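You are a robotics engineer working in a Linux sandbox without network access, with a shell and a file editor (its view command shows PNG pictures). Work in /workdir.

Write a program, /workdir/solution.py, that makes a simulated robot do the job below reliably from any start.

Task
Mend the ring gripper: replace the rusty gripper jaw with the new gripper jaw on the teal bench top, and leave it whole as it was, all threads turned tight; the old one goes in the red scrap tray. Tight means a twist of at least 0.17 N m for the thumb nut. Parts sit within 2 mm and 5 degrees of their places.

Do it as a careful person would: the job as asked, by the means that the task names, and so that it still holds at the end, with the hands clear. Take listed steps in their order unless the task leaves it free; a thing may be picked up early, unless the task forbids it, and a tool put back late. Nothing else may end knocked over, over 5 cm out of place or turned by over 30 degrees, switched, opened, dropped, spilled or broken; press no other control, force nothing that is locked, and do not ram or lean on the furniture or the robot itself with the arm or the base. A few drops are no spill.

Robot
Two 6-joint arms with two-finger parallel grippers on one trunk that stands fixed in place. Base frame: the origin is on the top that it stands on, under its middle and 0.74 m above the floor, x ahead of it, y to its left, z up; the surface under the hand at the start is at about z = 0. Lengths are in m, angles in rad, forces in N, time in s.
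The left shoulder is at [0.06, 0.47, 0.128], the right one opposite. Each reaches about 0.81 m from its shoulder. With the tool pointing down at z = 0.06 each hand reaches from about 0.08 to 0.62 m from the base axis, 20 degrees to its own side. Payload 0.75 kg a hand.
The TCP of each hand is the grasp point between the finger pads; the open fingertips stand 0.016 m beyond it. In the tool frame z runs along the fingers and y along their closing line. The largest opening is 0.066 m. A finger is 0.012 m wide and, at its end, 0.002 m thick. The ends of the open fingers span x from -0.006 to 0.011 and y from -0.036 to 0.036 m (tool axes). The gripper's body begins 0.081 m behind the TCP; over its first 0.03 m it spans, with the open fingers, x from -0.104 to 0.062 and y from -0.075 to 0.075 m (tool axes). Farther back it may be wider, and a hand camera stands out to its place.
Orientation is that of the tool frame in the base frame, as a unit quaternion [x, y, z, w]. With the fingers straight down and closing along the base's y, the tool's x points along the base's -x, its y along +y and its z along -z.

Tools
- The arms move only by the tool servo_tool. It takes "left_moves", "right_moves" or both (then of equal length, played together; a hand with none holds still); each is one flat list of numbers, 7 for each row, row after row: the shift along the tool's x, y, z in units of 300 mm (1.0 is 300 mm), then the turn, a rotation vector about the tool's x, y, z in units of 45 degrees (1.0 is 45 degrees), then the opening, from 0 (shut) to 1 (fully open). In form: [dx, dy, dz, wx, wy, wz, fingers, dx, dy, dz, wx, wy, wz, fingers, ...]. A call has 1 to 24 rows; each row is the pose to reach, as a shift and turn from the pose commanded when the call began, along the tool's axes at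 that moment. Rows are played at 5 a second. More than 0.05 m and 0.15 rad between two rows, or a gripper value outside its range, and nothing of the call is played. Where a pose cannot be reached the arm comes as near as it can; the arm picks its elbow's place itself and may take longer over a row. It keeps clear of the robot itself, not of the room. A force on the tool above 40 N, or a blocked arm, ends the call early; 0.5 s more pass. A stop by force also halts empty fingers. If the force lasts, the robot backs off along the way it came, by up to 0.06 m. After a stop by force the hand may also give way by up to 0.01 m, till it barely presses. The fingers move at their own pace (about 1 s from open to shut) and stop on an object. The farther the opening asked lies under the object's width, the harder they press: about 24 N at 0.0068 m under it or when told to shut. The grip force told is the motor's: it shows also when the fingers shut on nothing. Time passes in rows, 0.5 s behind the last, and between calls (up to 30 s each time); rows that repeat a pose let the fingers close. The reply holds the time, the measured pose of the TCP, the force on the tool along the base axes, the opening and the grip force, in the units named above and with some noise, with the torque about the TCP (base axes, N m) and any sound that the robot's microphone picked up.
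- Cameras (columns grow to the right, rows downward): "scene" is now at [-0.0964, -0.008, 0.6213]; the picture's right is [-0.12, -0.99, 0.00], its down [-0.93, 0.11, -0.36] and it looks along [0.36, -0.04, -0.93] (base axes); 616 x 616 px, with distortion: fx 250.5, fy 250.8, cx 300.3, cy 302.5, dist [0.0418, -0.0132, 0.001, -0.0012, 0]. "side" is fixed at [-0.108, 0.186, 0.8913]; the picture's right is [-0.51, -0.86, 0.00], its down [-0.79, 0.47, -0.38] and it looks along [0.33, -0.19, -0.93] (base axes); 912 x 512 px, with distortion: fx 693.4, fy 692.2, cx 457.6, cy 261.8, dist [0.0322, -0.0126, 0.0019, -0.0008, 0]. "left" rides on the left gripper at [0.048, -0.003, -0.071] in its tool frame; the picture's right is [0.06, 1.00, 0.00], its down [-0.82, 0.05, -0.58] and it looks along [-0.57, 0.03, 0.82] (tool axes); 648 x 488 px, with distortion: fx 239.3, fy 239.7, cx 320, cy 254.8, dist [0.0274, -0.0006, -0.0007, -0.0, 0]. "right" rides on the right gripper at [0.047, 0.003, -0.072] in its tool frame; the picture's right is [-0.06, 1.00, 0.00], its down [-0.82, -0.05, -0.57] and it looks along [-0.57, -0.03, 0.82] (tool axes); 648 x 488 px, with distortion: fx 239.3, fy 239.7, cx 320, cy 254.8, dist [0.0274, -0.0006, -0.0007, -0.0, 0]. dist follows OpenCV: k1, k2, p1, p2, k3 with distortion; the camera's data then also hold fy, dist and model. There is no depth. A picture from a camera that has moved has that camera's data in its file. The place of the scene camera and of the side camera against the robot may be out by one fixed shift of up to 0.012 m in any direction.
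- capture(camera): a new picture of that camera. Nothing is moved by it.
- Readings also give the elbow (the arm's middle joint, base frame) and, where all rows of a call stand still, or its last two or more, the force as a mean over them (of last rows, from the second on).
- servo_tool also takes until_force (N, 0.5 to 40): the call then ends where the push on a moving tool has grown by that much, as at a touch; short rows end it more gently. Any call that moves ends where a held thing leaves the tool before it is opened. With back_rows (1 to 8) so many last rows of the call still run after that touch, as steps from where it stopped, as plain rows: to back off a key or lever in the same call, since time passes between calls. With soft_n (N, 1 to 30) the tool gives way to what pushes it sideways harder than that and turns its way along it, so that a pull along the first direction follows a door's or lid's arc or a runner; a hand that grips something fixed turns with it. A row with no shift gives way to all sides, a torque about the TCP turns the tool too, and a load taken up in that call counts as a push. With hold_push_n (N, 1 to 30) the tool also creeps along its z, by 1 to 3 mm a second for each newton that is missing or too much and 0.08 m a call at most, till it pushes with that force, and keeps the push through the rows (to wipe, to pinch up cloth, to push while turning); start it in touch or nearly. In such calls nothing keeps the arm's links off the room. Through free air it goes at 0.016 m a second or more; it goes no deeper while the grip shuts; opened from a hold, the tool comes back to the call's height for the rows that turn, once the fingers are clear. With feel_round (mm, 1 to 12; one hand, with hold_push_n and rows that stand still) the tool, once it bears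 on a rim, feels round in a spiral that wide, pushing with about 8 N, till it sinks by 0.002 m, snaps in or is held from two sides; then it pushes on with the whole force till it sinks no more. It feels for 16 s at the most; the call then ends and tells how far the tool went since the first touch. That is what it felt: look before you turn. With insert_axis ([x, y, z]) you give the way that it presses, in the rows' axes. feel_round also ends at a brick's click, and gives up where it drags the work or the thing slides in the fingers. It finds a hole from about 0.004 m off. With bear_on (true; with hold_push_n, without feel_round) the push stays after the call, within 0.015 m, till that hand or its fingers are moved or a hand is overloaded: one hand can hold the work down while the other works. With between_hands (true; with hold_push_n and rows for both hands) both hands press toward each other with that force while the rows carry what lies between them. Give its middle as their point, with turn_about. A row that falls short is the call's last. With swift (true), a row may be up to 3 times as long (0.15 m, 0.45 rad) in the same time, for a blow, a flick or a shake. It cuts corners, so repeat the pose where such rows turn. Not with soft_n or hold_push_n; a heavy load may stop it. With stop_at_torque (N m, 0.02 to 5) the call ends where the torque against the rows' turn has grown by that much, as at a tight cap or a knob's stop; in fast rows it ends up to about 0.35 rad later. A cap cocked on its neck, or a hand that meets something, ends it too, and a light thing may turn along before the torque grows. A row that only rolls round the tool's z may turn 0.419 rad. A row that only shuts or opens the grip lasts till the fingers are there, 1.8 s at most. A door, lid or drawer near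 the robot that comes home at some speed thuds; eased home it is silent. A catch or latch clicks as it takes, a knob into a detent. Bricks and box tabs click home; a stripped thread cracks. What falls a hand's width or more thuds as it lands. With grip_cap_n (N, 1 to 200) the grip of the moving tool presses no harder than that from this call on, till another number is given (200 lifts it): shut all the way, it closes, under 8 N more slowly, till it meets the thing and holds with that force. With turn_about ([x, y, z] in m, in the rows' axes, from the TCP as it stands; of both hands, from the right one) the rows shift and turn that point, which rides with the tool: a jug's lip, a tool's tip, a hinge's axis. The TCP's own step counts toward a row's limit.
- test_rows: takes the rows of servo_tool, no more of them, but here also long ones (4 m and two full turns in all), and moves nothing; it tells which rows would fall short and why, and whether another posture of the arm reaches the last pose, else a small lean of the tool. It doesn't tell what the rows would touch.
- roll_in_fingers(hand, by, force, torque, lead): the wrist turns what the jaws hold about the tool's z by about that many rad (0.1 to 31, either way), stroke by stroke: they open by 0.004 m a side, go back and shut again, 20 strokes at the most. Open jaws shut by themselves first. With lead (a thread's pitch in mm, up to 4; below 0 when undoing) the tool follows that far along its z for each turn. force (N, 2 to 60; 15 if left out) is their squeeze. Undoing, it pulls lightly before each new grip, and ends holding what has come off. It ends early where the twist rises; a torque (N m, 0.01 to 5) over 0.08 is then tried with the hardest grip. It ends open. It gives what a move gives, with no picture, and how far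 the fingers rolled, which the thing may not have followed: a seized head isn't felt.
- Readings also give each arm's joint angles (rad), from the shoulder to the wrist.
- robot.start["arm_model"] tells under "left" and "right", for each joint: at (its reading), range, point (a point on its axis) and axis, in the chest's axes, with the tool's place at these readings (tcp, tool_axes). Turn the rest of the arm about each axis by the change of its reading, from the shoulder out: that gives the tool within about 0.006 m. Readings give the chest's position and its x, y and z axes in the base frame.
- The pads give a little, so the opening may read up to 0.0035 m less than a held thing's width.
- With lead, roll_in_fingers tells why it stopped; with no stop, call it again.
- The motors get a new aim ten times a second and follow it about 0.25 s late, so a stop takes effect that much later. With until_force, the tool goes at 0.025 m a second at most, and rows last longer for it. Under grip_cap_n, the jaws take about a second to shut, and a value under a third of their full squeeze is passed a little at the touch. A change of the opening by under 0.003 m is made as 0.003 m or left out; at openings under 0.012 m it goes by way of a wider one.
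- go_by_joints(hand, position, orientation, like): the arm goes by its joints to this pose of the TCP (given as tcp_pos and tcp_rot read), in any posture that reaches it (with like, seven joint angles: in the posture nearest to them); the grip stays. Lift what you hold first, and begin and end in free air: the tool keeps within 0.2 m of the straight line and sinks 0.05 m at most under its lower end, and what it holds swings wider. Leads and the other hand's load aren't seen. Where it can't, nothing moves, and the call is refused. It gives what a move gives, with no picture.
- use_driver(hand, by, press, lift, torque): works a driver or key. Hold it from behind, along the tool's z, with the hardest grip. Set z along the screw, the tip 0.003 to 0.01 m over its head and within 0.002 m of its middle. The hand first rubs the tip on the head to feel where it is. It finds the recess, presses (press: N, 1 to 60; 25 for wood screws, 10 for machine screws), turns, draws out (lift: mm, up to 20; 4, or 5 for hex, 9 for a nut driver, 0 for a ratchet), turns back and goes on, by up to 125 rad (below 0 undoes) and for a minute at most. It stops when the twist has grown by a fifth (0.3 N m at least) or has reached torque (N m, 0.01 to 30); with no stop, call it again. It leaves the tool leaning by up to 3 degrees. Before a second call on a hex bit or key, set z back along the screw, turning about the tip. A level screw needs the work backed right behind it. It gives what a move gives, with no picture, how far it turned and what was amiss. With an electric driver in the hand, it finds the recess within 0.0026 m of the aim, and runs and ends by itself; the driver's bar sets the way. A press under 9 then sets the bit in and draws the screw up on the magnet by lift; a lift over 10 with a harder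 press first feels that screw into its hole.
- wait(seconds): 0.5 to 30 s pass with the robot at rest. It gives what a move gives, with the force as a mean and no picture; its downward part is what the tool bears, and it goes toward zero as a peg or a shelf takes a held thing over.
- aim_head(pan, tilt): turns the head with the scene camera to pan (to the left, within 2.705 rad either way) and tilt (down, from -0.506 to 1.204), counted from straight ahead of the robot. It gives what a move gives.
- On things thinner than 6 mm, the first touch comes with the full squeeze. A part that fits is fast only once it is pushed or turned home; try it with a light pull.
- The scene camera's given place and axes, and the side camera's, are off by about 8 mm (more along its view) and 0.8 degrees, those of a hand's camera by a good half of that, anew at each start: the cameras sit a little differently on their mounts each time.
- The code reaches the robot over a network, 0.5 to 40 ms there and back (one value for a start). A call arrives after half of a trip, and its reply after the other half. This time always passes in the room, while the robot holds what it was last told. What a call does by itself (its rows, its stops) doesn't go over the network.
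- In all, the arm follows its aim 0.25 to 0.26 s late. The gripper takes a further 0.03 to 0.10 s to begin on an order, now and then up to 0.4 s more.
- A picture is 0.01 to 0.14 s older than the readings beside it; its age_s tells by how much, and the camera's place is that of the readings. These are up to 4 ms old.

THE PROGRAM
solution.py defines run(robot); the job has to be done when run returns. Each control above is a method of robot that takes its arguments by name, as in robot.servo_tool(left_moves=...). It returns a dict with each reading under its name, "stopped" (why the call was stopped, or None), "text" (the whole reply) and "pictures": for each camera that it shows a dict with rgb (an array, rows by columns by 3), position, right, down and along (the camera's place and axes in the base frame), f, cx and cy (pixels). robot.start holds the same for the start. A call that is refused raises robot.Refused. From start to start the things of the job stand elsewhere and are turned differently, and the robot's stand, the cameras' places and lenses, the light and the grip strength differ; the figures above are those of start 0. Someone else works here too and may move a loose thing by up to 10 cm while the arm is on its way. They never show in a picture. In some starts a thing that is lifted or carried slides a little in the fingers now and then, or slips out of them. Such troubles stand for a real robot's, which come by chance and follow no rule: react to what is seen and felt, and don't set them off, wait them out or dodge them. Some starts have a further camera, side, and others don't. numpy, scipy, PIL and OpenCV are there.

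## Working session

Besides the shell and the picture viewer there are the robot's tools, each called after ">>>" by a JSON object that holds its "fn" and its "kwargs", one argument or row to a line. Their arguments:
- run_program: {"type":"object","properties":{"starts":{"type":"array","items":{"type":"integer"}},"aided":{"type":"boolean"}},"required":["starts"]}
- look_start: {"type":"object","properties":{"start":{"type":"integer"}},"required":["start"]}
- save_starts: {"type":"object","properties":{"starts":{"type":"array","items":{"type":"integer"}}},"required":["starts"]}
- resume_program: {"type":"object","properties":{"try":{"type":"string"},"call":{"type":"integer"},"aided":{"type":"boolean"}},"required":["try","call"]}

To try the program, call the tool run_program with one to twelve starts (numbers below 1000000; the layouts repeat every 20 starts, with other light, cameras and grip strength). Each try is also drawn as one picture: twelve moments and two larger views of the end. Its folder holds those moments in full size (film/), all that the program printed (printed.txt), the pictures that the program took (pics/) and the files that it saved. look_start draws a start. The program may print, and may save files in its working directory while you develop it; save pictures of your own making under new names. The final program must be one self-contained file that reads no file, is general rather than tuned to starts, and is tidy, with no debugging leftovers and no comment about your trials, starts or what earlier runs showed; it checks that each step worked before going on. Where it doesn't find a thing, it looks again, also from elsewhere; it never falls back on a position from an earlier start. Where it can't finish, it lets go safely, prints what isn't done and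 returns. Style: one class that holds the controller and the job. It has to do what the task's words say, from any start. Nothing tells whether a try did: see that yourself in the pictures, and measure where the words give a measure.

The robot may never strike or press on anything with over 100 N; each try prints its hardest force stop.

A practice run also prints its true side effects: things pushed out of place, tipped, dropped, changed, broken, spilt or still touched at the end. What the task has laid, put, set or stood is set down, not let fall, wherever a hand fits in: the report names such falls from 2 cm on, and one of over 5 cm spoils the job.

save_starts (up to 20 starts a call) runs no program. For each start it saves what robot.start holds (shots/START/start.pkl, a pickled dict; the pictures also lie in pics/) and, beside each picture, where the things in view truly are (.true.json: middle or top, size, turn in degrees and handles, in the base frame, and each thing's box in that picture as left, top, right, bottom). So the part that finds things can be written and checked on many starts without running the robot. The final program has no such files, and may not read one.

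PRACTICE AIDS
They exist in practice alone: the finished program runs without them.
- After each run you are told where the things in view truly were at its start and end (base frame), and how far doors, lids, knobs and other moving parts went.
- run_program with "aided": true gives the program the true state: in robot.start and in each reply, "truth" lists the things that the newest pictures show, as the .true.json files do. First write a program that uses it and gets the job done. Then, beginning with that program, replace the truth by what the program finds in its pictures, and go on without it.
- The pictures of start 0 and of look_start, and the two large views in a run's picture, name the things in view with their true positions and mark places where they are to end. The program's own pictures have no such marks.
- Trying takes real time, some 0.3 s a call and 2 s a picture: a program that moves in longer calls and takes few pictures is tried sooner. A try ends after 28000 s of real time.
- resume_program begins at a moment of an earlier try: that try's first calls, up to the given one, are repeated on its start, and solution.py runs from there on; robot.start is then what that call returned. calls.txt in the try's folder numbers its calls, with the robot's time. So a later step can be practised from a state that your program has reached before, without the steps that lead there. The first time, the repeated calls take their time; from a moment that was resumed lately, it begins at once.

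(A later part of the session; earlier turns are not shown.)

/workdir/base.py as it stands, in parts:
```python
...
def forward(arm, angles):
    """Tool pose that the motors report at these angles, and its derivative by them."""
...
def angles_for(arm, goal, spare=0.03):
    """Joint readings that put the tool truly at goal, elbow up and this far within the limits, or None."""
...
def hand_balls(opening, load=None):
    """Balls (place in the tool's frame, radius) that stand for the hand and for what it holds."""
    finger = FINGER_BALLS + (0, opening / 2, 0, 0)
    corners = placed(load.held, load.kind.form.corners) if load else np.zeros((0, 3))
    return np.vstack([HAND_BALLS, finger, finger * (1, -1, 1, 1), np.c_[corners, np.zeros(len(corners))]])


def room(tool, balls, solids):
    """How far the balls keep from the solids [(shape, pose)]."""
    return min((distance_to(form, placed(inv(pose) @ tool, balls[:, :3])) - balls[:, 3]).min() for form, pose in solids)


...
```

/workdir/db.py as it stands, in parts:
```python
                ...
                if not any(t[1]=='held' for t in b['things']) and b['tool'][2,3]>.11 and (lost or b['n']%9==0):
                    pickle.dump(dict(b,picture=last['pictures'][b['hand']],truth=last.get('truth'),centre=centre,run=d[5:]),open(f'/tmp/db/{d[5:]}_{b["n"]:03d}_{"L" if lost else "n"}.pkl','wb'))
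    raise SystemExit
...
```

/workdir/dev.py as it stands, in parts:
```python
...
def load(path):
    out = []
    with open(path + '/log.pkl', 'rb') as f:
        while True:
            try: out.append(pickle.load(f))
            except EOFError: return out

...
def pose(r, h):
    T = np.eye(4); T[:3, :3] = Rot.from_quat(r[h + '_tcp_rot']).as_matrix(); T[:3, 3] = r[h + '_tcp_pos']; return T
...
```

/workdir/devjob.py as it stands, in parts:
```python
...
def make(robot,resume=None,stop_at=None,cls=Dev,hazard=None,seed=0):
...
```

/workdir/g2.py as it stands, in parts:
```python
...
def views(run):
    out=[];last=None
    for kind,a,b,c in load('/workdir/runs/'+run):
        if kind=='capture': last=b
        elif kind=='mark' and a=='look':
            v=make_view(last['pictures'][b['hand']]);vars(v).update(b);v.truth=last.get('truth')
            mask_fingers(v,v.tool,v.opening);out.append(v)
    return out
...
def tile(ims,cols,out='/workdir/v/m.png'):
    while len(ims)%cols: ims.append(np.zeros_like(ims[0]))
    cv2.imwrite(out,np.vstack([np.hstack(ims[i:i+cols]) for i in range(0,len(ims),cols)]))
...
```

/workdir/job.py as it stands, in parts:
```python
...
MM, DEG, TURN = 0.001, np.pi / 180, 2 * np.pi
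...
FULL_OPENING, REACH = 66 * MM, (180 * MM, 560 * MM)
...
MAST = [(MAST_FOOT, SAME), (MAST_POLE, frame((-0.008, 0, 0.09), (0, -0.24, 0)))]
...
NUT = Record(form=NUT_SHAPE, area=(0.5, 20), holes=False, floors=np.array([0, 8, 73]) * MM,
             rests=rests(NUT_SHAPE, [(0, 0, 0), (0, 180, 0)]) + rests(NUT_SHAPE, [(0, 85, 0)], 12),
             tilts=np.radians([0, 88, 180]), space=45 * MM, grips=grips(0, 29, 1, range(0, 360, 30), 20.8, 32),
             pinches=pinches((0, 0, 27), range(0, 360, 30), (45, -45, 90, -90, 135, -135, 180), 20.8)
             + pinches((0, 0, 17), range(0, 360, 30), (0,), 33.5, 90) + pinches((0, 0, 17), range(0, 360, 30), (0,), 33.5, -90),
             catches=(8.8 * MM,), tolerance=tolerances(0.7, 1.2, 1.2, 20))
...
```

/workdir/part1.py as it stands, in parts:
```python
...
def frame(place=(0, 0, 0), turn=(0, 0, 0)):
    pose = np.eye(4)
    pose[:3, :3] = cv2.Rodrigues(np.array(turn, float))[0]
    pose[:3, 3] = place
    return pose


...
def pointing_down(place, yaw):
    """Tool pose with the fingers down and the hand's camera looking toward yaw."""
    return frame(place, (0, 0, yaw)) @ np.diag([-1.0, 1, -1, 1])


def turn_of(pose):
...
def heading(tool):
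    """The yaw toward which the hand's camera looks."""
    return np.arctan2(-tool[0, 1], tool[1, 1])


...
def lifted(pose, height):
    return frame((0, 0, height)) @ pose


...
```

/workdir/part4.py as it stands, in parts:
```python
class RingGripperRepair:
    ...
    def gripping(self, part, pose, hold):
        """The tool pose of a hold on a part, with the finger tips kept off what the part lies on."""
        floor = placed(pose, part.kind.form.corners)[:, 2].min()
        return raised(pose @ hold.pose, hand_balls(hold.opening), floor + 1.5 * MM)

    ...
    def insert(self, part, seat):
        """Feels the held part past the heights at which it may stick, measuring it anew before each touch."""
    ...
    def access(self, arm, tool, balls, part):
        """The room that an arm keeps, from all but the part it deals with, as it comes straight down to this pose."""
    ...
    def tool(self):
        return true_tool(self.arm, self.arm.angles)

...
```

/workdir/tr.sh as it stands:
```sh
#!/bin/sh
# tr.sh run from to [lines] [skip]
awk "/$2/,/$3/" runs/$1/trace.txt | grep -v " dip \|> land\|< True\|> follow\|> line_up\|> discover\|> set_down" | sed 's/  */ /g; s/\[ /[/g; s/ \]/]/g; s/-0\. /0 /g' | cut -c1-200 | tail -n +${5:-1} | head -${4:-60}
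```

View /workdir/v/m.png

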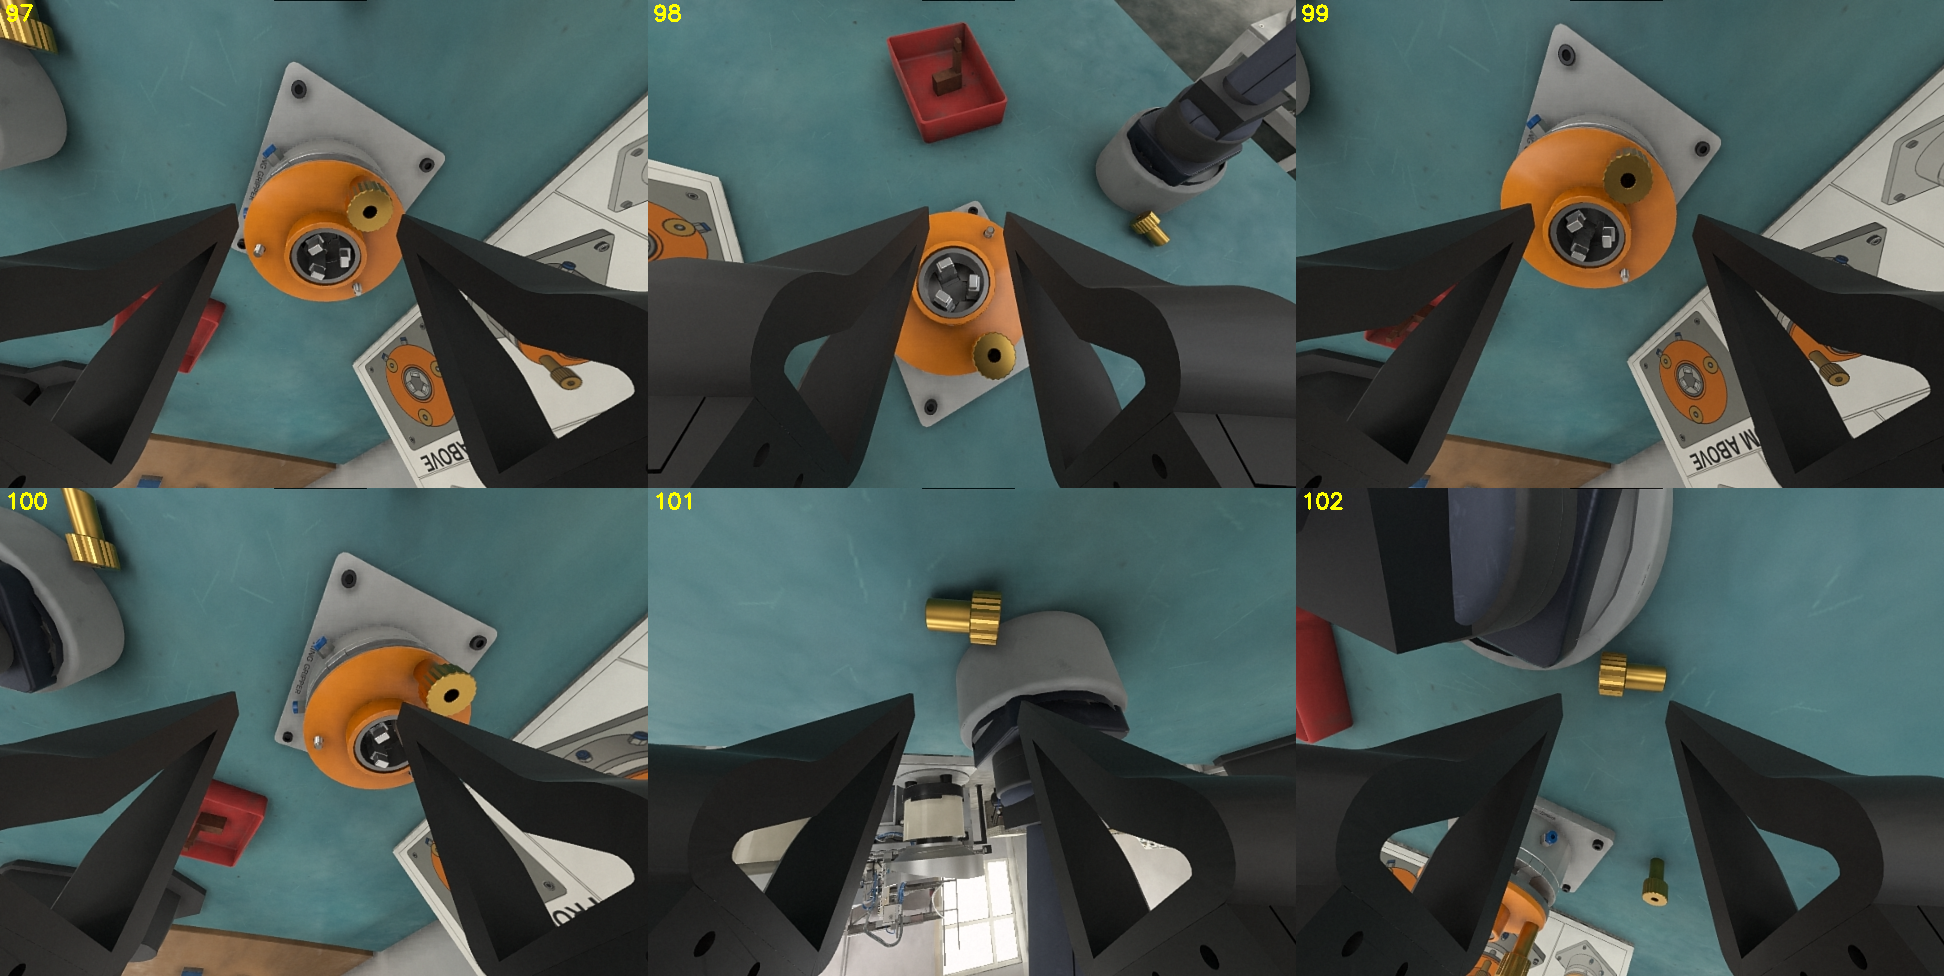

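```bash
cd /workdir && cat > solution.py <<'EOF'
import sys; sys.path.insert(0,'/workdir')
from devjob import *
def run(robot):
    j=make(robot,resume=('025_start27',716))
    part=j.nuts[1];print(part.state,part.pose[:3,3])
    ways=j.ways(part,NUT.grips+NUT.pinches,[part.pose],-8*MM)
    print(len(ways))
    for n,w in enumerate(ways):
        arm=w.arm;tool=j.gripping(part,part.pose,w.hold)
        spare=j.access(arm,tool,hand_balls(w.hold.opening),part)
        back=inv(forward(arm,arm.aim)[0]);moves=[]
        for p in (lifted(tool,.1),lifted(tool,.02),tool):
            a=angles_for(arm,p)
            if a is None: continue
            step=back@forward(arm,a)[0];moves+=[*(step[:3,3]/.3),*(turn_of(step)/(np.pi/4)),w.hold.opening/FULL_OPENING]
        try:
            r=robot.test_rows(**{arm.hand+'_moves':[float(x) for x in moves]})
            if n==0: print({k:(v if k!='pictures' else 0) for k,v in r.items()})
            print(arm.hand,'rank',w.hold.rank,'w',round(w.hold.width*1e3),'spare',round(spare*1e3,1),'z',tool[:3,2].round(2).tolist(),'head',round(np.degrees(heading(tool))),r['text'][:150].replace('\n',' | '))
        except Exception as e: print('refused',e)
EOF
```

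```text
(no output)
```

>>> {"fn": "resume_program", "kwargs": {
  "try": "025_start27",
  "call": 716,
  "aided": true
}}

```text
start 27: the program ran to its end; ended at 904 s after 4 calls; force stops 0; side effects: none; picture: runs/026_start27/film.png
truly, at the start (base frame, m): gripper jaw middle [0.324, 0.161, 0.024], turned -156.0 degrees; gripper jaw middle [0.272, 0.043, 0.066], turned 30.0 degrees; gripper jaw middle [0.228, 0.043, 0.066], turned 150.0 degrees; jaw cover middle [0.25, 0.03, 0.072], turned -90.0 degrees; guard ring middle [0.25, 0.03, 0.075], turned -90.0 degrees; thumb nut middle [0.289, 0.008, 0.086], turned -90.0 degrees; thumb nut middle [0.25, 0.075, 0.086], turned -90.0 degrees; thumb nut middle [0.211, 0.008, 0.086], turned -90.0 degrees; rusty gripper jaw middle [0.25, 0.005, 0.066], turned -90.0 degrees; red scrap tray top [0.147, -0.201, 0.004], turned -96.0 degrees; leaflet middle [0.503, 0.026, 0.133], turned -90.0 degrees; scrap tray middle [0.147, -0.201, 0.015], turned -96.0 degrees
truly, at the end (base frame, m): gripper jaw middle [0.25, 0.004, 0.066], turned -91.0 degrees; gripper jaw middle [0.272, 0.043, 0.066], turned 30.0 degrees; gripper jaw middle [0.228, 0.043, 0.066], turned 150.0 degrees; jaw cover middle [0.25, 0.03, 0.072], turned -90.0 degrees; guard ring middle [0.25, 0.029, 0.075], turned -90.0 degrees; thumb nut middle [0.199, 0.16, 0.017], turned 22.0 degrees; thumb nut middle [0.25, 0.075, 0.086], turned 72.0 degrees; thumb nut middle [0.041, 0.059, 0.01], turned 27.0 degrees; rusty gripper jaw middle [0.145, -0.203, 0.028], turned 0.0 degrees; red scrap tray top [0.147, -0.201, 0.004], turned -96.0 degrees; scrap tray middle [0.147, -0.201, 0.015], turned -96.0 degrees
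ure reaches the last pose from here; it does with the tool turned by [-0.105, -0.192, 0.14] rad about the base axes)", 'truth': [{'name': 'gripper jaw', 'centre': [0.25, 0.004, 0.066], 'size': [0.033, 0.014, 0.048], 'yaw': -91.0, 'tilt': 0, 'foot_top_z': [0.042, 0.09]}, {'name': 'gripper jaw', 'centre': [0.272, 0.043, 0.066], 'size': [0.033, 0.014, 0.048], 'yaw': 30.0, 'tilt': 0, 'foot_top_z': [0.042, 0.09]}, {'name': 'gripper jaw', 'centre': [0.228, 0.043, 0.066], 'size': [0.033, 0.014, 0.048], 'yaw': 150.0, 'tilt': 0, 'foot_top_z': [0.042, 0.09]}, {'name': 'jaw cover', 'centre': [0.25, 0.03, 0.072], 'size': [0.11, 0.11, 0.024], 'yaw': -90.0, 'tilt': 0, 'foot_top_z': [0.06, 0.084]}, {'name': 'guard ring', 'centre': [0.25, 0.029, 0.075], 'size': [0.11, 0.11, 0.02], 'yaw': -90.0, 'tilt': 0, 'foot_top_z': [0.065, 0.085]}, {'name': 'thumb nut', 'centre': [0.199, 0.16, 0.017], 'size': [0.022, 0.022, 0.034], 'yaw': 22.0, 'tilt': 0, 'foot_top_z': [0.0, 0.034]}, {'name': 'thumb nut', 'centre': [0.25, 0.075, 0.086], 'size': [0.022, 0.022, 0.034], 'yaw': 72.0, 'tilt': 0, 'foot_top_z': [0.069, 0.103]}, {'name': 'thumb nut', 'centre': [0.041, 0.059, 0.01], 'size': [0.022, 0.022, 0.034], 'yaw': 27.0, 'tilt': 79, 'foot_top_z': [-0.008, 0.029]}, {'name': 'rusty gripper jaw', 'centre': [0.145, -0.203, 0.028], 'size': [0.033, 0.014, 0.048], 'yaw': 0.0, 'tilt': 0, 'foot_top_z': [0.004, 0.052]}, {'name': 'red scrap tray', 'top': [0.147, -0.201, 0.004], 'size': [0.12, 0.09], 'yaw': -96.0}, {'name': 'scrap tray', 'centre': [0.147, -0.201, 0.015], 'size': [0.13, 0.1, 0.03], 'yaw': -96.0, 'tilt': 0, 'foot_top_z': [0.0, 0.03]}], 'pictures': 0}
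left rank 180 w 34 spare 1.7 z [-0.41, -0.37, -0.83] head 17 left hand would fall short: row 2, 3 (row 2: the arm would meet the robot's body; short by 0.015 m and 0.0 rad; no clear posture reaches the last pose
left rank 180 w 34 spare 1.7 z [-0.41, -0.37, -0.83] head -163 left hand would fall short: row 1, 2, 3 (row 1: the arm would meet the robot's body; short by 0.035 m and 2.793 rad; no clear posture reaches the last
left rank 180 w 34 spare 0.6 z [0.08, -0.26, -0.96] head 17 left hand would fall short: row 2, 3 (row 2: the arm would meet the robot's body; short by 0.015 m and 0.0 rad; no clear posture reaches the last pose
left rank 180 w 34 spare -2.6 z [0.08, -0.26, -0.96] head -163 left hand would fall short: row 1, 2, 3 (row 1: the arm would meet the robot's body; short by 0.034 m and 2.88 rad; no clear posture reaches the last
```

```bash
cd /workdir && cat > solution.py <<'EOF'
import sys; sys.path.insert(0,'/workdir')
from devjob import *
def ok(robot,arm,tool,opening):
    back=inv(forward(arm,arm.aim)[0]);moves=[]
    for p in (lifted(frame(tool[:3,3]*(1,1,0)*1.2)@tool,.1),tool):
        a=angles_for(arm,p)
        if a is None: return None
        step=back@forward(arm,a)[0];moves+=[*(step[:3,3]/.3),*(turn_of(step)/(np.pi/4)),opening/FULL_OPENING]
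    r=robot.test_rows(**{arm.hand+'_moves':[float(x) for x in moves]})
    return 'short' not in r['text'],r['text']
def run(robot):
    j=make(robot,resume=('025_start27',716));arm=j.arms[0];first=True
    for bearing in (55,20):
      for name,head,lean,side in (('tang-close vert, cam out',0,0,0),('cam out lean 30',0,30,0),('cam out lean 50',0,50,0),('cam in lean 30',180,-30,0),('cam in lean 50',180,-50,0),('radial-close side 20',-90,0,20),('radial-close side -20',-90,0,-20),('radial-close side 35',-90,0,35),('radial-close side -35',-90,0,-35)):
        for opening in (0,.032):
            b=bearing*DEG;lo,hi=.05,.16;res=None
            def tool(r): return pointing_down((r*np.cos(b),r*np.sin(b),.004),b+head*DEG)@frame(turn=(side*DEG,0,0))@frame(turn=(0,lean*DEG,0))@frame((-.004,0,-.015))
            if tool(.1)[:2,2]@tool(.1)[:2,3]>0.001:
                lean=-lean
                if side: continue
            r=ok(robot,arm,tool(hi),opening)
            if not r or not r[0]: print(bearing,name,opening,'none',r and r[1][:90]);continue
            if first: print(r[1]);first=False
            for _ in range(6):
                m=(lo+hi)/2;r=ok(robot,arm,tool(m),opening)
                if r and r[0]: hi=m
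                else: lo=m
            print(bearing,name,opening,'tip radius',round(hi*1e3),'model room',round(1e3*room(tool(hi),hand_balls(opening),MAST)),'lean',lean)
EOF
```

```text
(no output)
```

>>> {"fn": "resume_program", "kwargs": {
  "try": "025_start27",
  "call": 716
}}

```text
start 27: the program ran to its end; ended at 906 s after 168 calls; force stops 0; side effects: none; picture: runs/027_start27/film.png
truly, at the start (base frame, m): gripper jaw middle [0.324, 0.161, 0.024], turned -156.0 degrees; gripper jaw middle [0.272, 0.043, 0.066], turned 30.0 degrees; gripper jaw middle [0.228, 0.043, 0.066], turned 150.0 degrees; jaw cover middle [0.25, 0.03, 0.072], turned -90.0 degrees; guard ring middle [0.25, 0.03, 0.075], turned -90.0 degrees; thumb nut middle [0.289, 0.008, 0.086], turned -90.0 degrees; thumb nut middle [0.25, 0.075, 0.086], turned -90.0 degrees; thumb nut middle [0.211, 0.008, 0.086], turned -90.0 degrees; rusty gripper jaw middle [0.25, 0.005, 0.066], turned -90.0 degrees; red scrap tray top [0.147, -0.201, 0.004], turned -96.0 degrees; leaflet middle [0.503, 0.026, 0.133], turned -90.0 degrees; scrap tray middle [0.147, -0.201, 0.015], turned -96.0 degrees
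truly, at the end (base frame, m): gripper jaw middle [0.25, 0.004, 0.066], turned -91.0 degrees; gripper jaw middle [0.272, 0.043, 0.066], turned 30.0 degrees; gripper jaw middle [0.228, 0.043, 0.066], turned 150.0 degrees; jaw cover middle [0.25, 0.03, 0.072], turned -90.0 degrees; guard ring middle [0.25, 0.029, 0.075], turned -90.0 degrees; thumb nut middle [0.199, 0.16, 0.017], turned 22.0 degrees; thumb nut middle [0.25, 0.075, 0.086], turned 72.0 degrees; thumb nut middle [0.041, 0.059, 0.01], turned 27.0 degrees; rusty gripper jaw middle [0.145, -0.203, 0.028], turned 0.0 degrees; red scrap tray top [0.147, -0.201, 0.004], turned -96.0 degrees; scrap tray middle [0.147, -0.201, 0.015], turned -96.0 degrees
every row is in reach
55 tang-close vert, cam out 0 tip radius 90 model room -11 lean 0
55 tang-close vert, cam out 0.032 tip radius 90 model room -11 lean 0
55 cam out lean 30 0 tip radius 55 model room -1 lean 30
55 cam out lean 30 0.032 tip radius 55 model room 1 lean 30
55 cam out lean 50 0 none None
55 cam out lean 50 0.032 none None
55 cam in lean 30 0 tip radius 60 model room 4 lean -30
55 cam in lean 30 0.032 tip radius 60 model room 6 lean -30
55 cam in lean 50 0 none None
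55 cam in lean 50 0.032 none None
55 radial-close side 20 0 tip radius 86 model room 10 lean 0
55 radial-close side 20 0.032 tip radius 86 model room 10 lean 0
55 radial-close side 35 0 tip radius 76 model room 21 lean 0
55 radial-close side 35 0.032 tip radius 76 model room 8 lean 0
20 tang-close vert, cam out 0 tip radius 86 model room -14 lean 0
20 tang-close vert, cam out 0.032 tip radius 86 model room -14 lean 0
20 cam out lean 30 0 tip radius 55 model room -1 lean 30
20 cam out lean 30 0.032 tip radius 55 model room 1 lean 30
20 cam out lean 50 0 tip radius 52 model room -4 lean 50
20 cam out lean 50 0.032 tip radius 52 model room -1 lean 50
20 cam in lean 30 0 tip radius 60 model room 4 lean -30
20 cam in lean 30 0.032 tip radius 60 model room 6 lean -30
20 cam in lean 50 0 tip radius 52 model room -4 lean -50
20 cam in lean 50 0.032 tip radius 52 model room -1 lean -50
20 radial-close side 20 0 tip radius 86 model room 10 lean 0
20 radial-close side 20 0.032 tip radius 86 model room 10 lean 0
20 radial-close side 35 0 tip radius 78 model room 23 lean 0
20 radial-close side 35 0.032 tip radius 78 model room 10 lean 0
```

```bash
cd /workdir && cat moved.py; python moved.py 025 2>&1 | tail -20; grep -n "== screw on\|TROUBLE" runs/025_start20/trace.txt | sed 's/  */ /g' | cut -c1-120
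```

```text
import sys,glob,numpy as np
from dev import load
for run in sorted(glob.glob(f'runs/{sys.argv[1]}_*')):
    first={};n=0;out=[]
    for kind,a,b,c in load(run):
        if kind=='mark': continue
        n+=kind!='start'
        for t in b.get('truth') or []:
            if t['name']=='scrap tray' or (t['name']=='gripper jaw' and t['centre'][2]<.03) or t['name']=='leaflet':
                p=np.array(t['centre'][:2])
                if t['name'] in first and np.linalg.norm(p-first[t['name']])>.008: out.append((n,t['name'],((p-first[t['name']])*1e3).round().tolist()))
                first[t['name']]=p
    print(run,out)
runs/025_start10 []
runs/025_start15 []
runs/025_start17 []
runs/025_start18 []
runs/025_start20 []
runs/025_start21 []
runs/025_start26 []
runs/025_start27 []
runs/025_start32 []
runs/025_start33 [(408, 'gripper jaw', [-199.0, 125.0])]
runs/025_start34 []
runs/025_start8 [(504, 'gripper jaw', [139.0, 170.0])]
467: 557 707.2 == screw on the thumb nut 1
475: 563 723.6 TROUBLE Trouble('the thumb nut 1 lies out of the reach of the fingers')
489: 576 737.8 TROUBLE Trouble('something is in the way')
499: 580 742.0 TROUBLE Trouble('the thumb nut 1 is not where it was')
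616: 767 968.4 == screw on the thumb nut 2
679: 891 1121.4 == screw on the thumb nut 3
692: 900 1132.4 TROUBLE Trouble('the thumb nut 3 is not where it was')
702: 905 1140.8 TROUBLE Trouble('the thumb nut 3 is not where it was')
712: 909 1146.4 TROUBLE Trouble('the thumb nut 3 is not where it was')
760: 962 1208.8 TROUBLE Trouble('something is in the way')
771: 969 1216.4 TROUBLE Trouble('something is in the way')
```

```bash
cd /workdir && ./tr.sh 025_start20 "== screw on the thumb nut 1" "== screw on the thumb nut 2" 22; echo ...; ./tr.sh 025_start20 "== screw on the thumb nut 3" "== check" 75
```

```text
 557 707.2 == screw on the thumb nut 1
 557 707.2 > screw_on thumb nut 1
 557 707.2 > bring thumb nut 1 .
 557 707.2 > fetch thumb nut 1 .
 558 708.9 > travel [139.7 159.7 79.8]
 563 723.6 look#82 loc=True 0.71/37 corr [0.7 0.6 0.1 -0.1 -0.1 -0.4]
 563 723.6 accept thumb nut 1 True 0.70/33 [35. 16.7 -19.5 8.8 -13. -0.4] at [24.9 146.5 -18.7 8.7 -12.9 -0.2] true-est [18.8 3. 33.3] yaw 153.0 tilt 150/16
 563 723.6 TROUBLE Trouble('the thumb nut 1 lies out of the reach of the fingers')
 563 723.6 > screw_on thumb nut 1
 563 723.6 > bring thumb nut 1 .
 563 723.6 > fetch thumb nut 1 .
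 563 723.6 > travel [168.7 171.9 59.5]
 567 728.8 look#83 loc=False 0.72/13 corr [0. 0. 0. 0. 0. 0.]
 567 728.8 accept thumb nut 1 True 0.74/40 [39.1 12.3 0.8 9.1 -16.2 1.2] at [64. 158.9 -17.9 18. -29. 1.2] true-est [-6. -3.7 20.8] yaw 157.0 tilt 180/34
 576 737.8 TROUBLE Trouble('something is in the way')
 576 737.8 > screw_on thumb nut 1
 576 737.8 > bring thumb nut 1 .
 576 737.8 > fetch thumb nut 1 .
 576 737.8 > travel [200.8 179.4 56.7]
 580 742.0 look#84 loc=False 0.00/0 corr [0. 0. 0. 0. 0 -0.]
 580 742.0 accept thumb nut 1 False 0.50/29 [0.9 -0.8 -0.2 -0.2 -0.4 -0.3] at [64.9 158.1 -18.1 17.7 -29.4 1.] 
 580 742.0 accept thumb nut 1 True 0.68/61 [-12.1 -8.9 53. 0.8 -149.2 -24.4] at [51.9 150. 35.1 -0.9 -179.9 -0.1] true-est [-0.9 -1. -1.1] yaw 157.0 tilt 180/180
...
 891 1121.4 == screw on the thumb nut 3
 891 1121.4 > screw_on thumb nut 3
 891 1121.4 > bring thumb nut 3 .
 891 1121.4 > fetch thumb nut 3 .
 892 1123.2 > travel [279.6 240.3 81.]
 895 1127.9 look#113 loc=False 0.00/0 corr [0. 0. 0. 0 0 0.]
 895 1127.9 accept thumb nut 3 True 0.94/65 [0.3 0.7 -1. 0.1 -0.1 0.] at [130.1 211.1 1. 0. -0.2 -0.3] true-est [-3.1 0.9 -1.] yaw 59.0 tilt 0/0
 900 1132.4 look#114 loc=False 0.00/0 corr [0. 0. 0. 0. 0. 0.]
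 900 1132.4 accept thumb nut 3 False 0.45/35 [0.9 -6.4 -8.5 -2.7 -11.6 -0.3] at [131.1 204.7 -7.5 -2.6 -11.8 -0.5] 
 900 1132.4 accept thumb nut 3 True 0.64/35 [25.5 12.4 8.9 119.9 15.9 -117.4] at [155.6 223.5 9.9 119.8 16.1 -117.7] true-est [-22.2 -6.9 0.3] yaw 99.0 tilt 78/91
 900 1132.4 TROUBLE Trouble('the thumb nut 3 is not where it was')
 900 1132.4 > screw_on thumb nut 3
 900 1132.4 > bring thumb nut 3 .
 900 1132.4 > fetch thumb nut 3 .
 901 1134.8 > travel [275.9 243.9 68.6]
 905 1140.8 look#115 loc=False 0.00/0 corr [0. 0. 0. 0 0. 0.]
 905 1140.8 accept thumb nut 3 False 0.44/37 [-0.4 -3.3 4.5 1.2 -4.1 -1.4] at [155.2 220.2 14.5 125.2 15.5 -114.1] 
 905 1140.8 accept thumb nut 3 True 0.73/55 [-55.4 -16. -1.1 -13.5 -3.6 175.3] at [100.2 207.5 8.8 -7.9 81.6 10.] true-est [0.3 1.2 -1.3] yaw 99.0 tilt 79/82
 905 1140.8 TROUBLE Trouble('the thumb nut 3 is not where it was')
 905 1140.8 > screw_on thumb nut 3
 905 1140.8 > bring thumb nut 3 .
 905 1140.8 > fetch thumb nut 3 .
 905 1140.8 > travel [278.8 242.2 72.2]
 909 1146.4 look#116 loc=False 0.00/0 corr [0. 0. 0. 0 0 -0.]
 909 1146.4 accept thumb nut 3 False 0.57/46 [2.6 0.5 -1.7 0.4 -1.4 -0.9] at [102.8 207.9 7.2 -6.9 80.2 9.4] 
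 909 1146.4 accept thumb nut 3 True 0.58/50 [2.9 0.4 -1.1 -0.9 4.6 -0.2] at [103.1 207.8 7.7 -8.1 86.2 9.6] true-est [-2.8 0.8 1.2] yaw 99.0 tilt 79/86
 909 1146.4 TROUBLE Trouble('the thumb nut 3 is not where it was')
 909 1146.4 > screw_on thumb nut 3
 909 1146.4 > bring thumb nut 3 .
 909 1146.4 > fetch thumb nut 3 .
 909 1146.4 > travel [275.3 241.2 68.3]
 913 1152.2 look#117 loc=False 0.00/0 corr [0. 0. 0. 0. 0 0.]
 913 1152.2 accept thumb nut 3 True 0.76/58 [-2.8 0.1 0.5 1.2 -5.8 -0.1] at [100.3 207.9 8.3 -7.5 80.3 9.9] true-est [0.2 0.8 -1.] yaw 99.0 tilt 79/81
 918 1157.0 look#118 loc=False 0.00/0 corr [0. 0. 0. 0 0. -0.]
 918 1157.0 accept thumb nut 3 True 0.72/62 [-0.9 -0.3 0.4 -0.2 0.7 0.1] at [99.4 207.7 8.7 -7.6 81. 9.9] true-est [1.1 1. -1.3] yaw 99.0 tilt 79/81
 919 1158.2 grip rank 135 lean 54 left [1.4 0.2 2.4 -1.3 1.1 2.5]
 922 1162.0 look#119 loc=False 0.00/0 corr [0. 0. 0. 0. 0 -0.]
 load 0.76/54x5 held [22.5 0. -10.8] tilt [-40.6 0.1] true-est [1.3 0.9 -0.9] yaw 100.0 tilt 78/80
 922 1162.0 > put_aside thumb nut 3 .
 922 1162.0 > travel [243.4 245.2 68.9]
 926 1167.8 look#120 loc=False 0.00/0 corr [0. 0. 0. 0. 0. 0.]
 load 0.77/54x5 held [22.6 0. -11.2] tilt [-40.4 0.1] true-est [-0.8 2.1 -1.4] yaw 148.0 tilt 88/90
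 934 1174.6 > leave thumb nut 3
 938 1178.2 look#121 loc=False 0.00/0 corr [0. 0. 0. 0 0 -0.]
 938 1178.2 accept thumb nut 3 True 0.67/56 [0 2.3 -1.1 1.1 -0.7 -1.] at [82.3 195.5 10. -42.2 79.5 44.] true-est [-0.8 1.5 0.1] yaw 148.0 tilt 90/87
 938 1178.2 > fetch thumb nut 3 .
 939 1179.9 > travel [252.3 254. 65.4]
 943 1187.3 look#122 loc=False 0.00/0 corr [0. 0. 0. 0 0. -0.]
 943 1187.3 accept thumb nut 3 True 0.67/49 [2.8 0.8 -0.1 -1.2 0.8 1.3] at [85.1 196.3 10. -43.9 80.4 44.6] true-est [-3.3 0.4 0.6] yaw 148.0 tilt 90/89
 948 1191.9 look#123 loc=False 0.00/0 corr [0. 0. 0. 0. 0. -0.]
 948 1191.9 accept thumb nut 3 True 0.80/66 [-1.4 1.2 1.3 0. 0 0.7] at [83.7 197.5 11.3 -44.4 80.1 45.1] true-est [-2.8 -0.8 -0.7] yaw 148.0 tilt 90/88
 952 1195.0 grip rank 45 lean 43 left [0.3 0.2 2.4 0.9 1. 0.6]
 955 1198.0 look#124 loc=False 0.00/0 corr [0. 0. 0. 0. 0 -0.]
 load 0.92/56x5 held [24.7 -0.1 27.9] tilt [-40.8 0.6] true-est [-3.1 -0.4 -1.4] yaw 146.0 tilt 90/88
 955 1198.0 > put_aside thumb nut 3 .
 955 1198.0 > travel [217.6 199.3 87.2]
 959 1205.2 look#125 loc=False 0.00/0 corr [0. 0. 0. 0. 0. -0.]
 load 0.77/47x5 held [24.5 -0.1 28.1] tilt [-40.7 0.5] true-est [0.4 0.3 -0.6] yaw 95.0 tilt 5/6
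 962 1208.8 TROUBLE Trouble('something is in the way')
 962 1208.8 > screw_on thumb nut 3
 962 1208.8 > bring thumb nut 3 .
 962 1208.8 > put_aside thumb nut 3 .
 962 1208.8 > travel [77.5 161. 87.2]
 966 1213.0 look#126 loc=True 0.85/193 corr [0.7 -0.3 -0.2 -0.2 0 -0.]
 load 0.74/45x5 held [24.5 -0.1 28.] tilt [-40.7 0.5] true-est [-0.6 -1.7 -0.6] yaw 58.0 tilt 3/4
 969 1216.4 TROUBLE Trouble('something is in the way')
 969 1216.4 > screw_on thumb nut 3
 969 1216.4 > bring thumb nut 3 .
 969 1216.4 > put_aside thumb nut 3 .
 969 1216.4 > travel [37.5 120.9 87.1]
 973 1219.7 look#127 loc=True 0.73/152 corr [-0.5 -0.1 0.3 0. -0.1 0.1]
 load 0.70/42x5 held [24.5 -0.2 28.1] tilt [-40.8 0.8] true-est [-0.4 -1.8 -0.7] yaw 58.0 tilt 3/2
 983 1228.3 > leave thumb nut 3
 987 1232.2 look#128 loc=True 0.75/235 corr [0.2 0 -0.6 0. 0. 0.1]
 987 1232.2 accept thumb nut 3 True 0.94/78 [-0.5 0.1 -1.2 -1.6 -0.5 -0.6] at [-111.5 89.3 -0.1 0. -0.9 -24.4] true-est [-0.3 -1.4 0.1] yaw 56.0 tilt 0/1
```

```bash
cd /workdir && cat > calls.py <<'EOF'
import sys,numpy as np
from dev import load
np.set_printoptions(suppress=True,precision=1,linewidth=200)
run,a0,a1=sys.argv[1],int(sys.argv[2]),int(sys.argv[3]);n=0
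for kind,a,b,c in load('runs/'+run):
    if kind=='mark': continue
    n+=kind!='start'
    if a0<=n<=a1:
        if kind!='servo_tool': print(n,kind,[(t['centre'],t['tilt']) for t in b.get('truth') or [] if len(sys.argv)>4 and sys.argv[4] in t['name']]);continue
        h='left' if 'left_moves' in a else 'right'
        print(n,b['time_s'],h[0],len(a[h+'_moves'])//7,np.array(b[h+'_tcp_pos'])*1e3,'w',b[h+'_width'],'F',b[h+'_contact_force'],np.round(b[h+'_joint angles'],2).tolist(),[l[:110] for l in b['text'].split('\n') if l.startswith(('heard','stopped')) or 'reach' in l])
EOF
python calls.py 025_start20 555 564 nut; python calls.py 025_start20 890 901 nut; python calls.py 025_start20 959 970;  python - <<'EOF'
from g2 import *
V=views('025_start20')
ims=[]
for n in (81,82,83,113,114,125):
    v=V[n];im=np.ascontiguousarray(v.rgb[...,::-1]).copy();cv2.putText(im,str(v.n),(5,20),0,.7,(0,255,255),2);ims.append(im)
tile(ims,3)
EOF
```

```text
555 701.9 l 24 [162.3  26.3 123.6] w 0.0656 F [-3.0, 13.3, -2.5] [1.35, 0.39, 0.0, 1.39, -0.02, 1.4, -0.52] []
556 707.2 l 24 [166.   18.7 126.9] w 0.0656 F [-0.4, 4.7, 1.0] [1.35, 0.41, 0.0, 1.33, -0.02, 1.43, -2.88] []
557 capture [([0.277, 0.242, 0.017], 0), ([0.138, 0.159, 0.017], 0), ([0.081, 0.158, 0.017], 0)]
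558 708.9 l 2 [165.9  18.6 127.2] w 0.0317 F [-1.1, 5.2, 0.7] [1.35, 0.41, 0.0, 1.33, -0.02, 1.43, -2.88] []
559 714.3 l 24 [156.1  79.3 122.6] w 0.0317 F [2.9, -13.0, 1.2] [1.34, 0.21, 0.0, 1.65, -0.02, 1.31, -0.58] []
560 719.6 l 24 [147.3 140.3 121.3] w 0.0317 F [2.6, -11.8, 0.4] [1.32, 0.02, 0.0, 1.92, -0.02, 1.23, 1.71] []
561 722.5 l 12 [142.9 169.4 118.9] w 0.0317 F [2.1, -10.6, 1.7] [1.31, -0.08, 0.0, 2.03, -0.02, 1.2, 2.85] []
562 723.6 l 3 [144.3 169.   76.2] w 0.0317 F [-1.2, -1.9, 5.6] [1.31, 0.01, 0.0, 2.1, -0.02, 1.08, 2.84] []
563 capture [([0.277, 0.242, 0.017], 0), ([0.19, 0.177, 0.031], 150), ([0.081, 0.158, 0.017], 0)]
564 725.9 l 3 [144.  167.6 119.1] w 0.0317 F [-0.2, -1.3, -7.2] [1.31, -0.06, 0.0, 2.01, -0.01, 1.22, 2.84] []
890 1121.4 l 2 [ 96.1  14.5 130.1] w 0.0658 F [-0.1, -1.2, 0.4] [1.5, 0.38, 0.0, 1.37, -0.02, 1.42, 1.38] []
891 capture [([0.277, 0.242, 0.017], 0), ([0.15, 0.075, 0.086], 0), ([0.111, 0.008, 0.086], 0)]
892 1123.2 l 2 [ 96.2  14.5 130.2] w 0.0317 F [0.1, -0.5, 0.9] [1.5, 0.38, 0.0, 1.37, -0.02, 1.42, 1.38] []
893 1126.4 l 13 [258.6 255.2 126.8] w 0.0317 F [7.6, -7.7, 0.4] [0.82, -0.14, 0.0, 2.08, 0.02, 1.23, 2.33] []
894 1127.9 l 4 [263.6 258.7  73.8] w 0.0317 F [0.0, -1.0, 4.8] [0.8, -0.04, 0.0, 2.16, 0.01, 1.07, 2.33] []
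895 capture [([0.277, 0.242, 0.017], 0), ([0.15, 0.075, 0.086], 0), ([0.111, 0.008, 0.086], 0)]
896 1129.2 l 3 [269.4 254.9  57.6] w 0.0317 F [-1.1, 0.0, 4.2] [0.8, 0.01, 0.0, 2.17, -0.01, 1.01, 2.34] []
897 1130.2 l 2 [274.4 252.6  49. ] w 0.0318 F [-0.7, 0.8, 9.5] [0.8, 0.04, 0.0, 2.17, -0.02, 0.97, 2.34] []
898 1131.1 l 2 [279.9 251.9  38.7] w 0.0317 F [1.3, 0.2, 3.5] [0.79, 0.06, 0.0, 2.17, -0.02, 0.93, 2.34] []
899 1132.4 l 4 [275.  250.2  29.5] w 0.0314 F [5.2, -2.9, 24.4] [0.8, 0.08, 0.0, 2.19, -0.01, 0.9, 2.33] []
900 capture [([0.267, 0.242, 0.01], 78), ([0.15, 0.075, 0.086], 0), ([0.111, 0.008, 0.086], 0)]
901 1134.8 l 2 [274.8 249.7  29.4] w 0.0314 F [4.7, -2.4, 22.6] [0.8, 0.08, 0.0, 2.19, -0.0, 0.9, 2.33] []
959 capture []
960 1207.2 l 7 [225.7 187.3 112.4] w 0.0206 F [-0.8, -10.7, -3.4] [1.52, 0.05, 0.0, 2.18, -0.92, 1.25, 2.22] []
961 1207.9 l 1 [229.1 175.2 125. ] w 0.0206 F [0.3, 9.0, -0.5] [1.52, 0.06, 0.0, 2.12, -0.93, 1.29, 2.27] []
962 1208.8 l 2 [232.7 165.1 152.3] w 0.0206 F [-0.1, -0.9, -7.0] [1.52, 0.05, 0.0, 2.04, -0.93, 1.36, 2.3] []
963 1209.7 l 1 [235.1 158.2 171.8] w 0.0206 F [-0.5, -1.1, -7.6] [1.52, 0.05, 0.0, 1.99, -0.94, 1.4, 2.33] []
964 1211.6 l 7 [ 84.7 146.8 170.9] w 0.0206 F [-4.2, -7.9, -0.6] [1.98, -0.13, 0.0, 2.16, -0.91, 1.29, 1.93] []
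965 1213.0 l 4 [ 81.8 142.4  95.9] w 0.0206 F [-1.7, 0.3, 3.5] [1.97, 0.02, 0.0, 2.27, -0.98, 1.11, 2.14] []
966 capture []
967 1214.8 l 6 [ 78.2 146.7  93.3] w 0.0206 F [-3.2, -9.0, -3.3] [1.99, 0.0, 0.0, 2.3, -0.98, 1.08, 2.14] []
968 1215.5 l 1 [ 72.9 132.8  97.5] w 0.0206 F [3.4, 7.1, -0.1] [1.98, 0.03, 0.0, 2.25, -0.98, 1.09, 2.14] []
969 1216.4 l 2 [ 68.  116.8 121.4] w 0.0206 F [0.3, -0.9, -7.2] [1.98, 0.01, 0.0, 2.17, -0.97, 1.12, 2.11] []
970 1217.7 l 3 [ 64.9 106.5 166.4] w 0.0206 F [-0.4, -2.0, -7.8] [1.98, -0.05, 0.0, 2.08, -0.95, 1.19, 2.02] []
```

View /workdir/v/m.png

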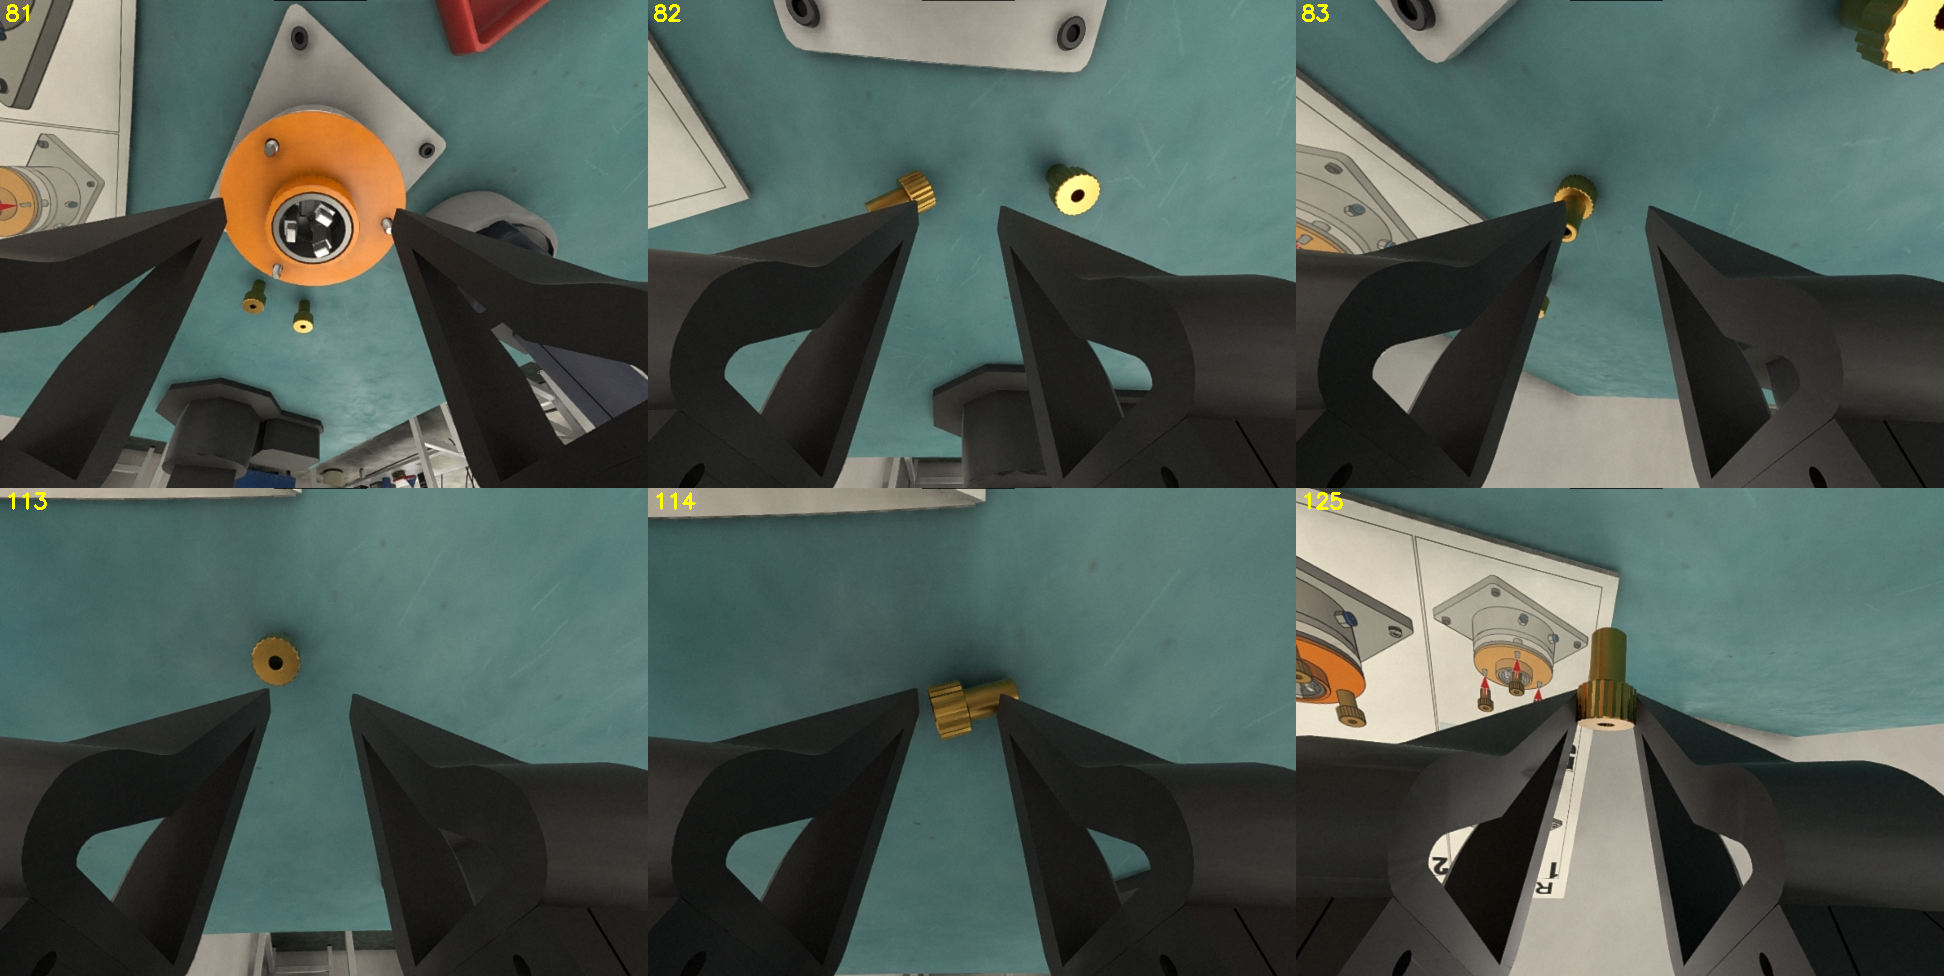

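```bash
cd /workdir && grep " dip " runs/025_start20/trace.txt | awk '{print $1}' | tr '\n' ' ' | cut -c1-50; grep " dip \|!!" runs/025_start20/trace.txt | awk '$1>700' | sed 's/  */ /g; s/\[ /[/g' | awk 'NR%3==0 || /!!/' | cut -c1-170 | head -50; python - <<'EOF'
from dev import load
import numpy as np
L=load('runs/025_start20')
print(np.round(L[0][2]['arm_model']['left']['range'],2).tolist())
n=0
for kind,a,b,c in L:
    if kind=='mark': continue
    n+=kind!='start'
    if n in(899,960,961): print(b['text'][:700])
EOF
```

```text
59 65 71 80 92 93 94 95 144 150 160 167 178 179 18
 793 992.8 dip 7.4 moved [-0.4 0.5 -4.1] F [-1.9 12.8 3.5] sag [4. -6. 1. -2. -3. -6.] fr 14
 931 1172.5 dip 1.9 moved [0.4 0.3 -2.2] F [-4.5 9.7 6.3] sag [-28. 6. -15. -63. 2. -63.] fr 11
 934 1174.6 dip 5.6 moved [0.8 -0.1 -2.5] F [-3.8 5.7 14.8] sag [-28. 6. -15. -63. 2. -63.] fr 11
 979 1225.4 dip 2.2 moved [-0.4 -0.4 -1.3] F [3.8 8.5 1.5] sag [-16. -65. 62. -15. -42. -66.] fr 21
 982 1227.5 dip 6.6 moved [0.4 -0.7 -3.8] F [2. 5.9 4.1] sag [-16. -65. 62. -15. -42. -66.] fr 21
1020 1262.8 dip 5.5 moved [-0.2 0.6 -5.6] F [-3. 9.4 -0.8] sag [-2. 4. -20. -14. 34. -58.] fr 22
1023 1265.0 dip 12.0 moved [-0.1 0.6 -5.6] F [-1.7 5.3 9.1] sag [-2. 4. -20. -14. 34. -58.] fr 22
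[[-3.05, 3.05], [-1.82, 1.22], [0.0, 0.0], [0.03, 3.11], [-3.05, 3.05], [-1.83, 2.2], [-3.05, 3.05]]
time_s: 1132.4
left_tcp_pos: [0.275, 0.2502, 0.0295]
left_tcp_rot: [-0.69, 0.723, 0.014, 0.002]
left_contact_force: [5.2, -2.9, 24.4]
left_wrist_torque: [0.06, 0.43, 0.01]
left_width: 0.0314
left_gripper_force: 0.0
left_joint angles: [0.799, 0.08, 0.0, 2.19, -0.007, 0.899, 2.327]
left_elbow: [0.118, 0.41, 0.4221]
right_tcp_pos: [0.2497, -0.4439, 0.2898]
right_tcp_rot: [-0.031, 0.999, 0.031, 0.016]
right_contact_force: [0.0, -0.1, -0.6]
right_wrist_torque: [0.02, 0.0, -0.03]
right_width: 0.0659
right_gripper_force: 0.1
right_joint angles: [0.075, -0.552, 0.0, 1.871, 0.061, 1.787, 0.026]
right_elbow: [-0.0459, -0.478, 0.415]
left joints allow a turn about the tool's z of: [5.236, -0.698]
chest
time_s: 1207.2
left_tcp_pos: [0.2257, 0.1873, 0.1124]
left_tcp_rot: [-0.108, 0.901, 0.031, 0.418]
left_contact_force: [-0.8, -10.7, -3.4]
left_wrist_torque: [0.1, -0.15, 0.03]
left_width: 0.0206
left_gripper_force: 32.7
left_joint angles: [1.518, 0.051, 0.0, 2.176, -0.915, 1.255, 2.215]
left_elbow: [0.0639, 0.396, 0.4251]
right_tcp_pos: [0.2497, -0.4439, 0.2898]
right_tcp_rot: [-0.031, 0.999, 0.031, 0.016]
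right_contact_force: [0.0, -0.2, -0.3]
right_wrist_torque: [-0.01, 0.01, 0.02]
right_width: 0.0659
right_gripper_force: 0.1
right_joint angles: [0.075, -0.552, 0.0, 1.871, 0.061, 1.787, 0.026]
right_elbow: [-0.0459, -0.478, 0.415]
left joints allow a turn about the tool's z of: [5.236, -0.
time_s: 1207.9
left_tcp_pos: [0.2291, 0.1752, 0.125]
left_tcp_rot: [-0.145, 0.891, 0.011, 0.43]
left_contact_force: [0.3, 9.0, -0.5]
left_wrist_torque: [-0.15, 0.19, -0.13]
left_width: 0.0206
left_gripper_force: 33.0
left_joint angles: [1.518, 0.065, 0.0, 2.119, -0.927, 1.29, 2.272]
left_elbow: [0.0643, 0.3909, 0.424]
right_tcp_pos: [0.2497, -0.4438, 0.2898]
right_tcp_rot: [-0.031, 0.999, 0.031, 0.016]
right_contact_force: [-0.5, 0.5, -0.3]
right_wrist_torque: [0.02, 0.01, -0.03]
right_width: 0.0659
right_gripper_force: 0.1
right_joint angles: [0.075, -0.552, 0.0, 1.871, 0.061, 1.787, 0.026]
right_elbow: [-0.0459, -0.478, 0.415]
left joints allow a turn about the tool's z of: [5.236, -0.698]
```

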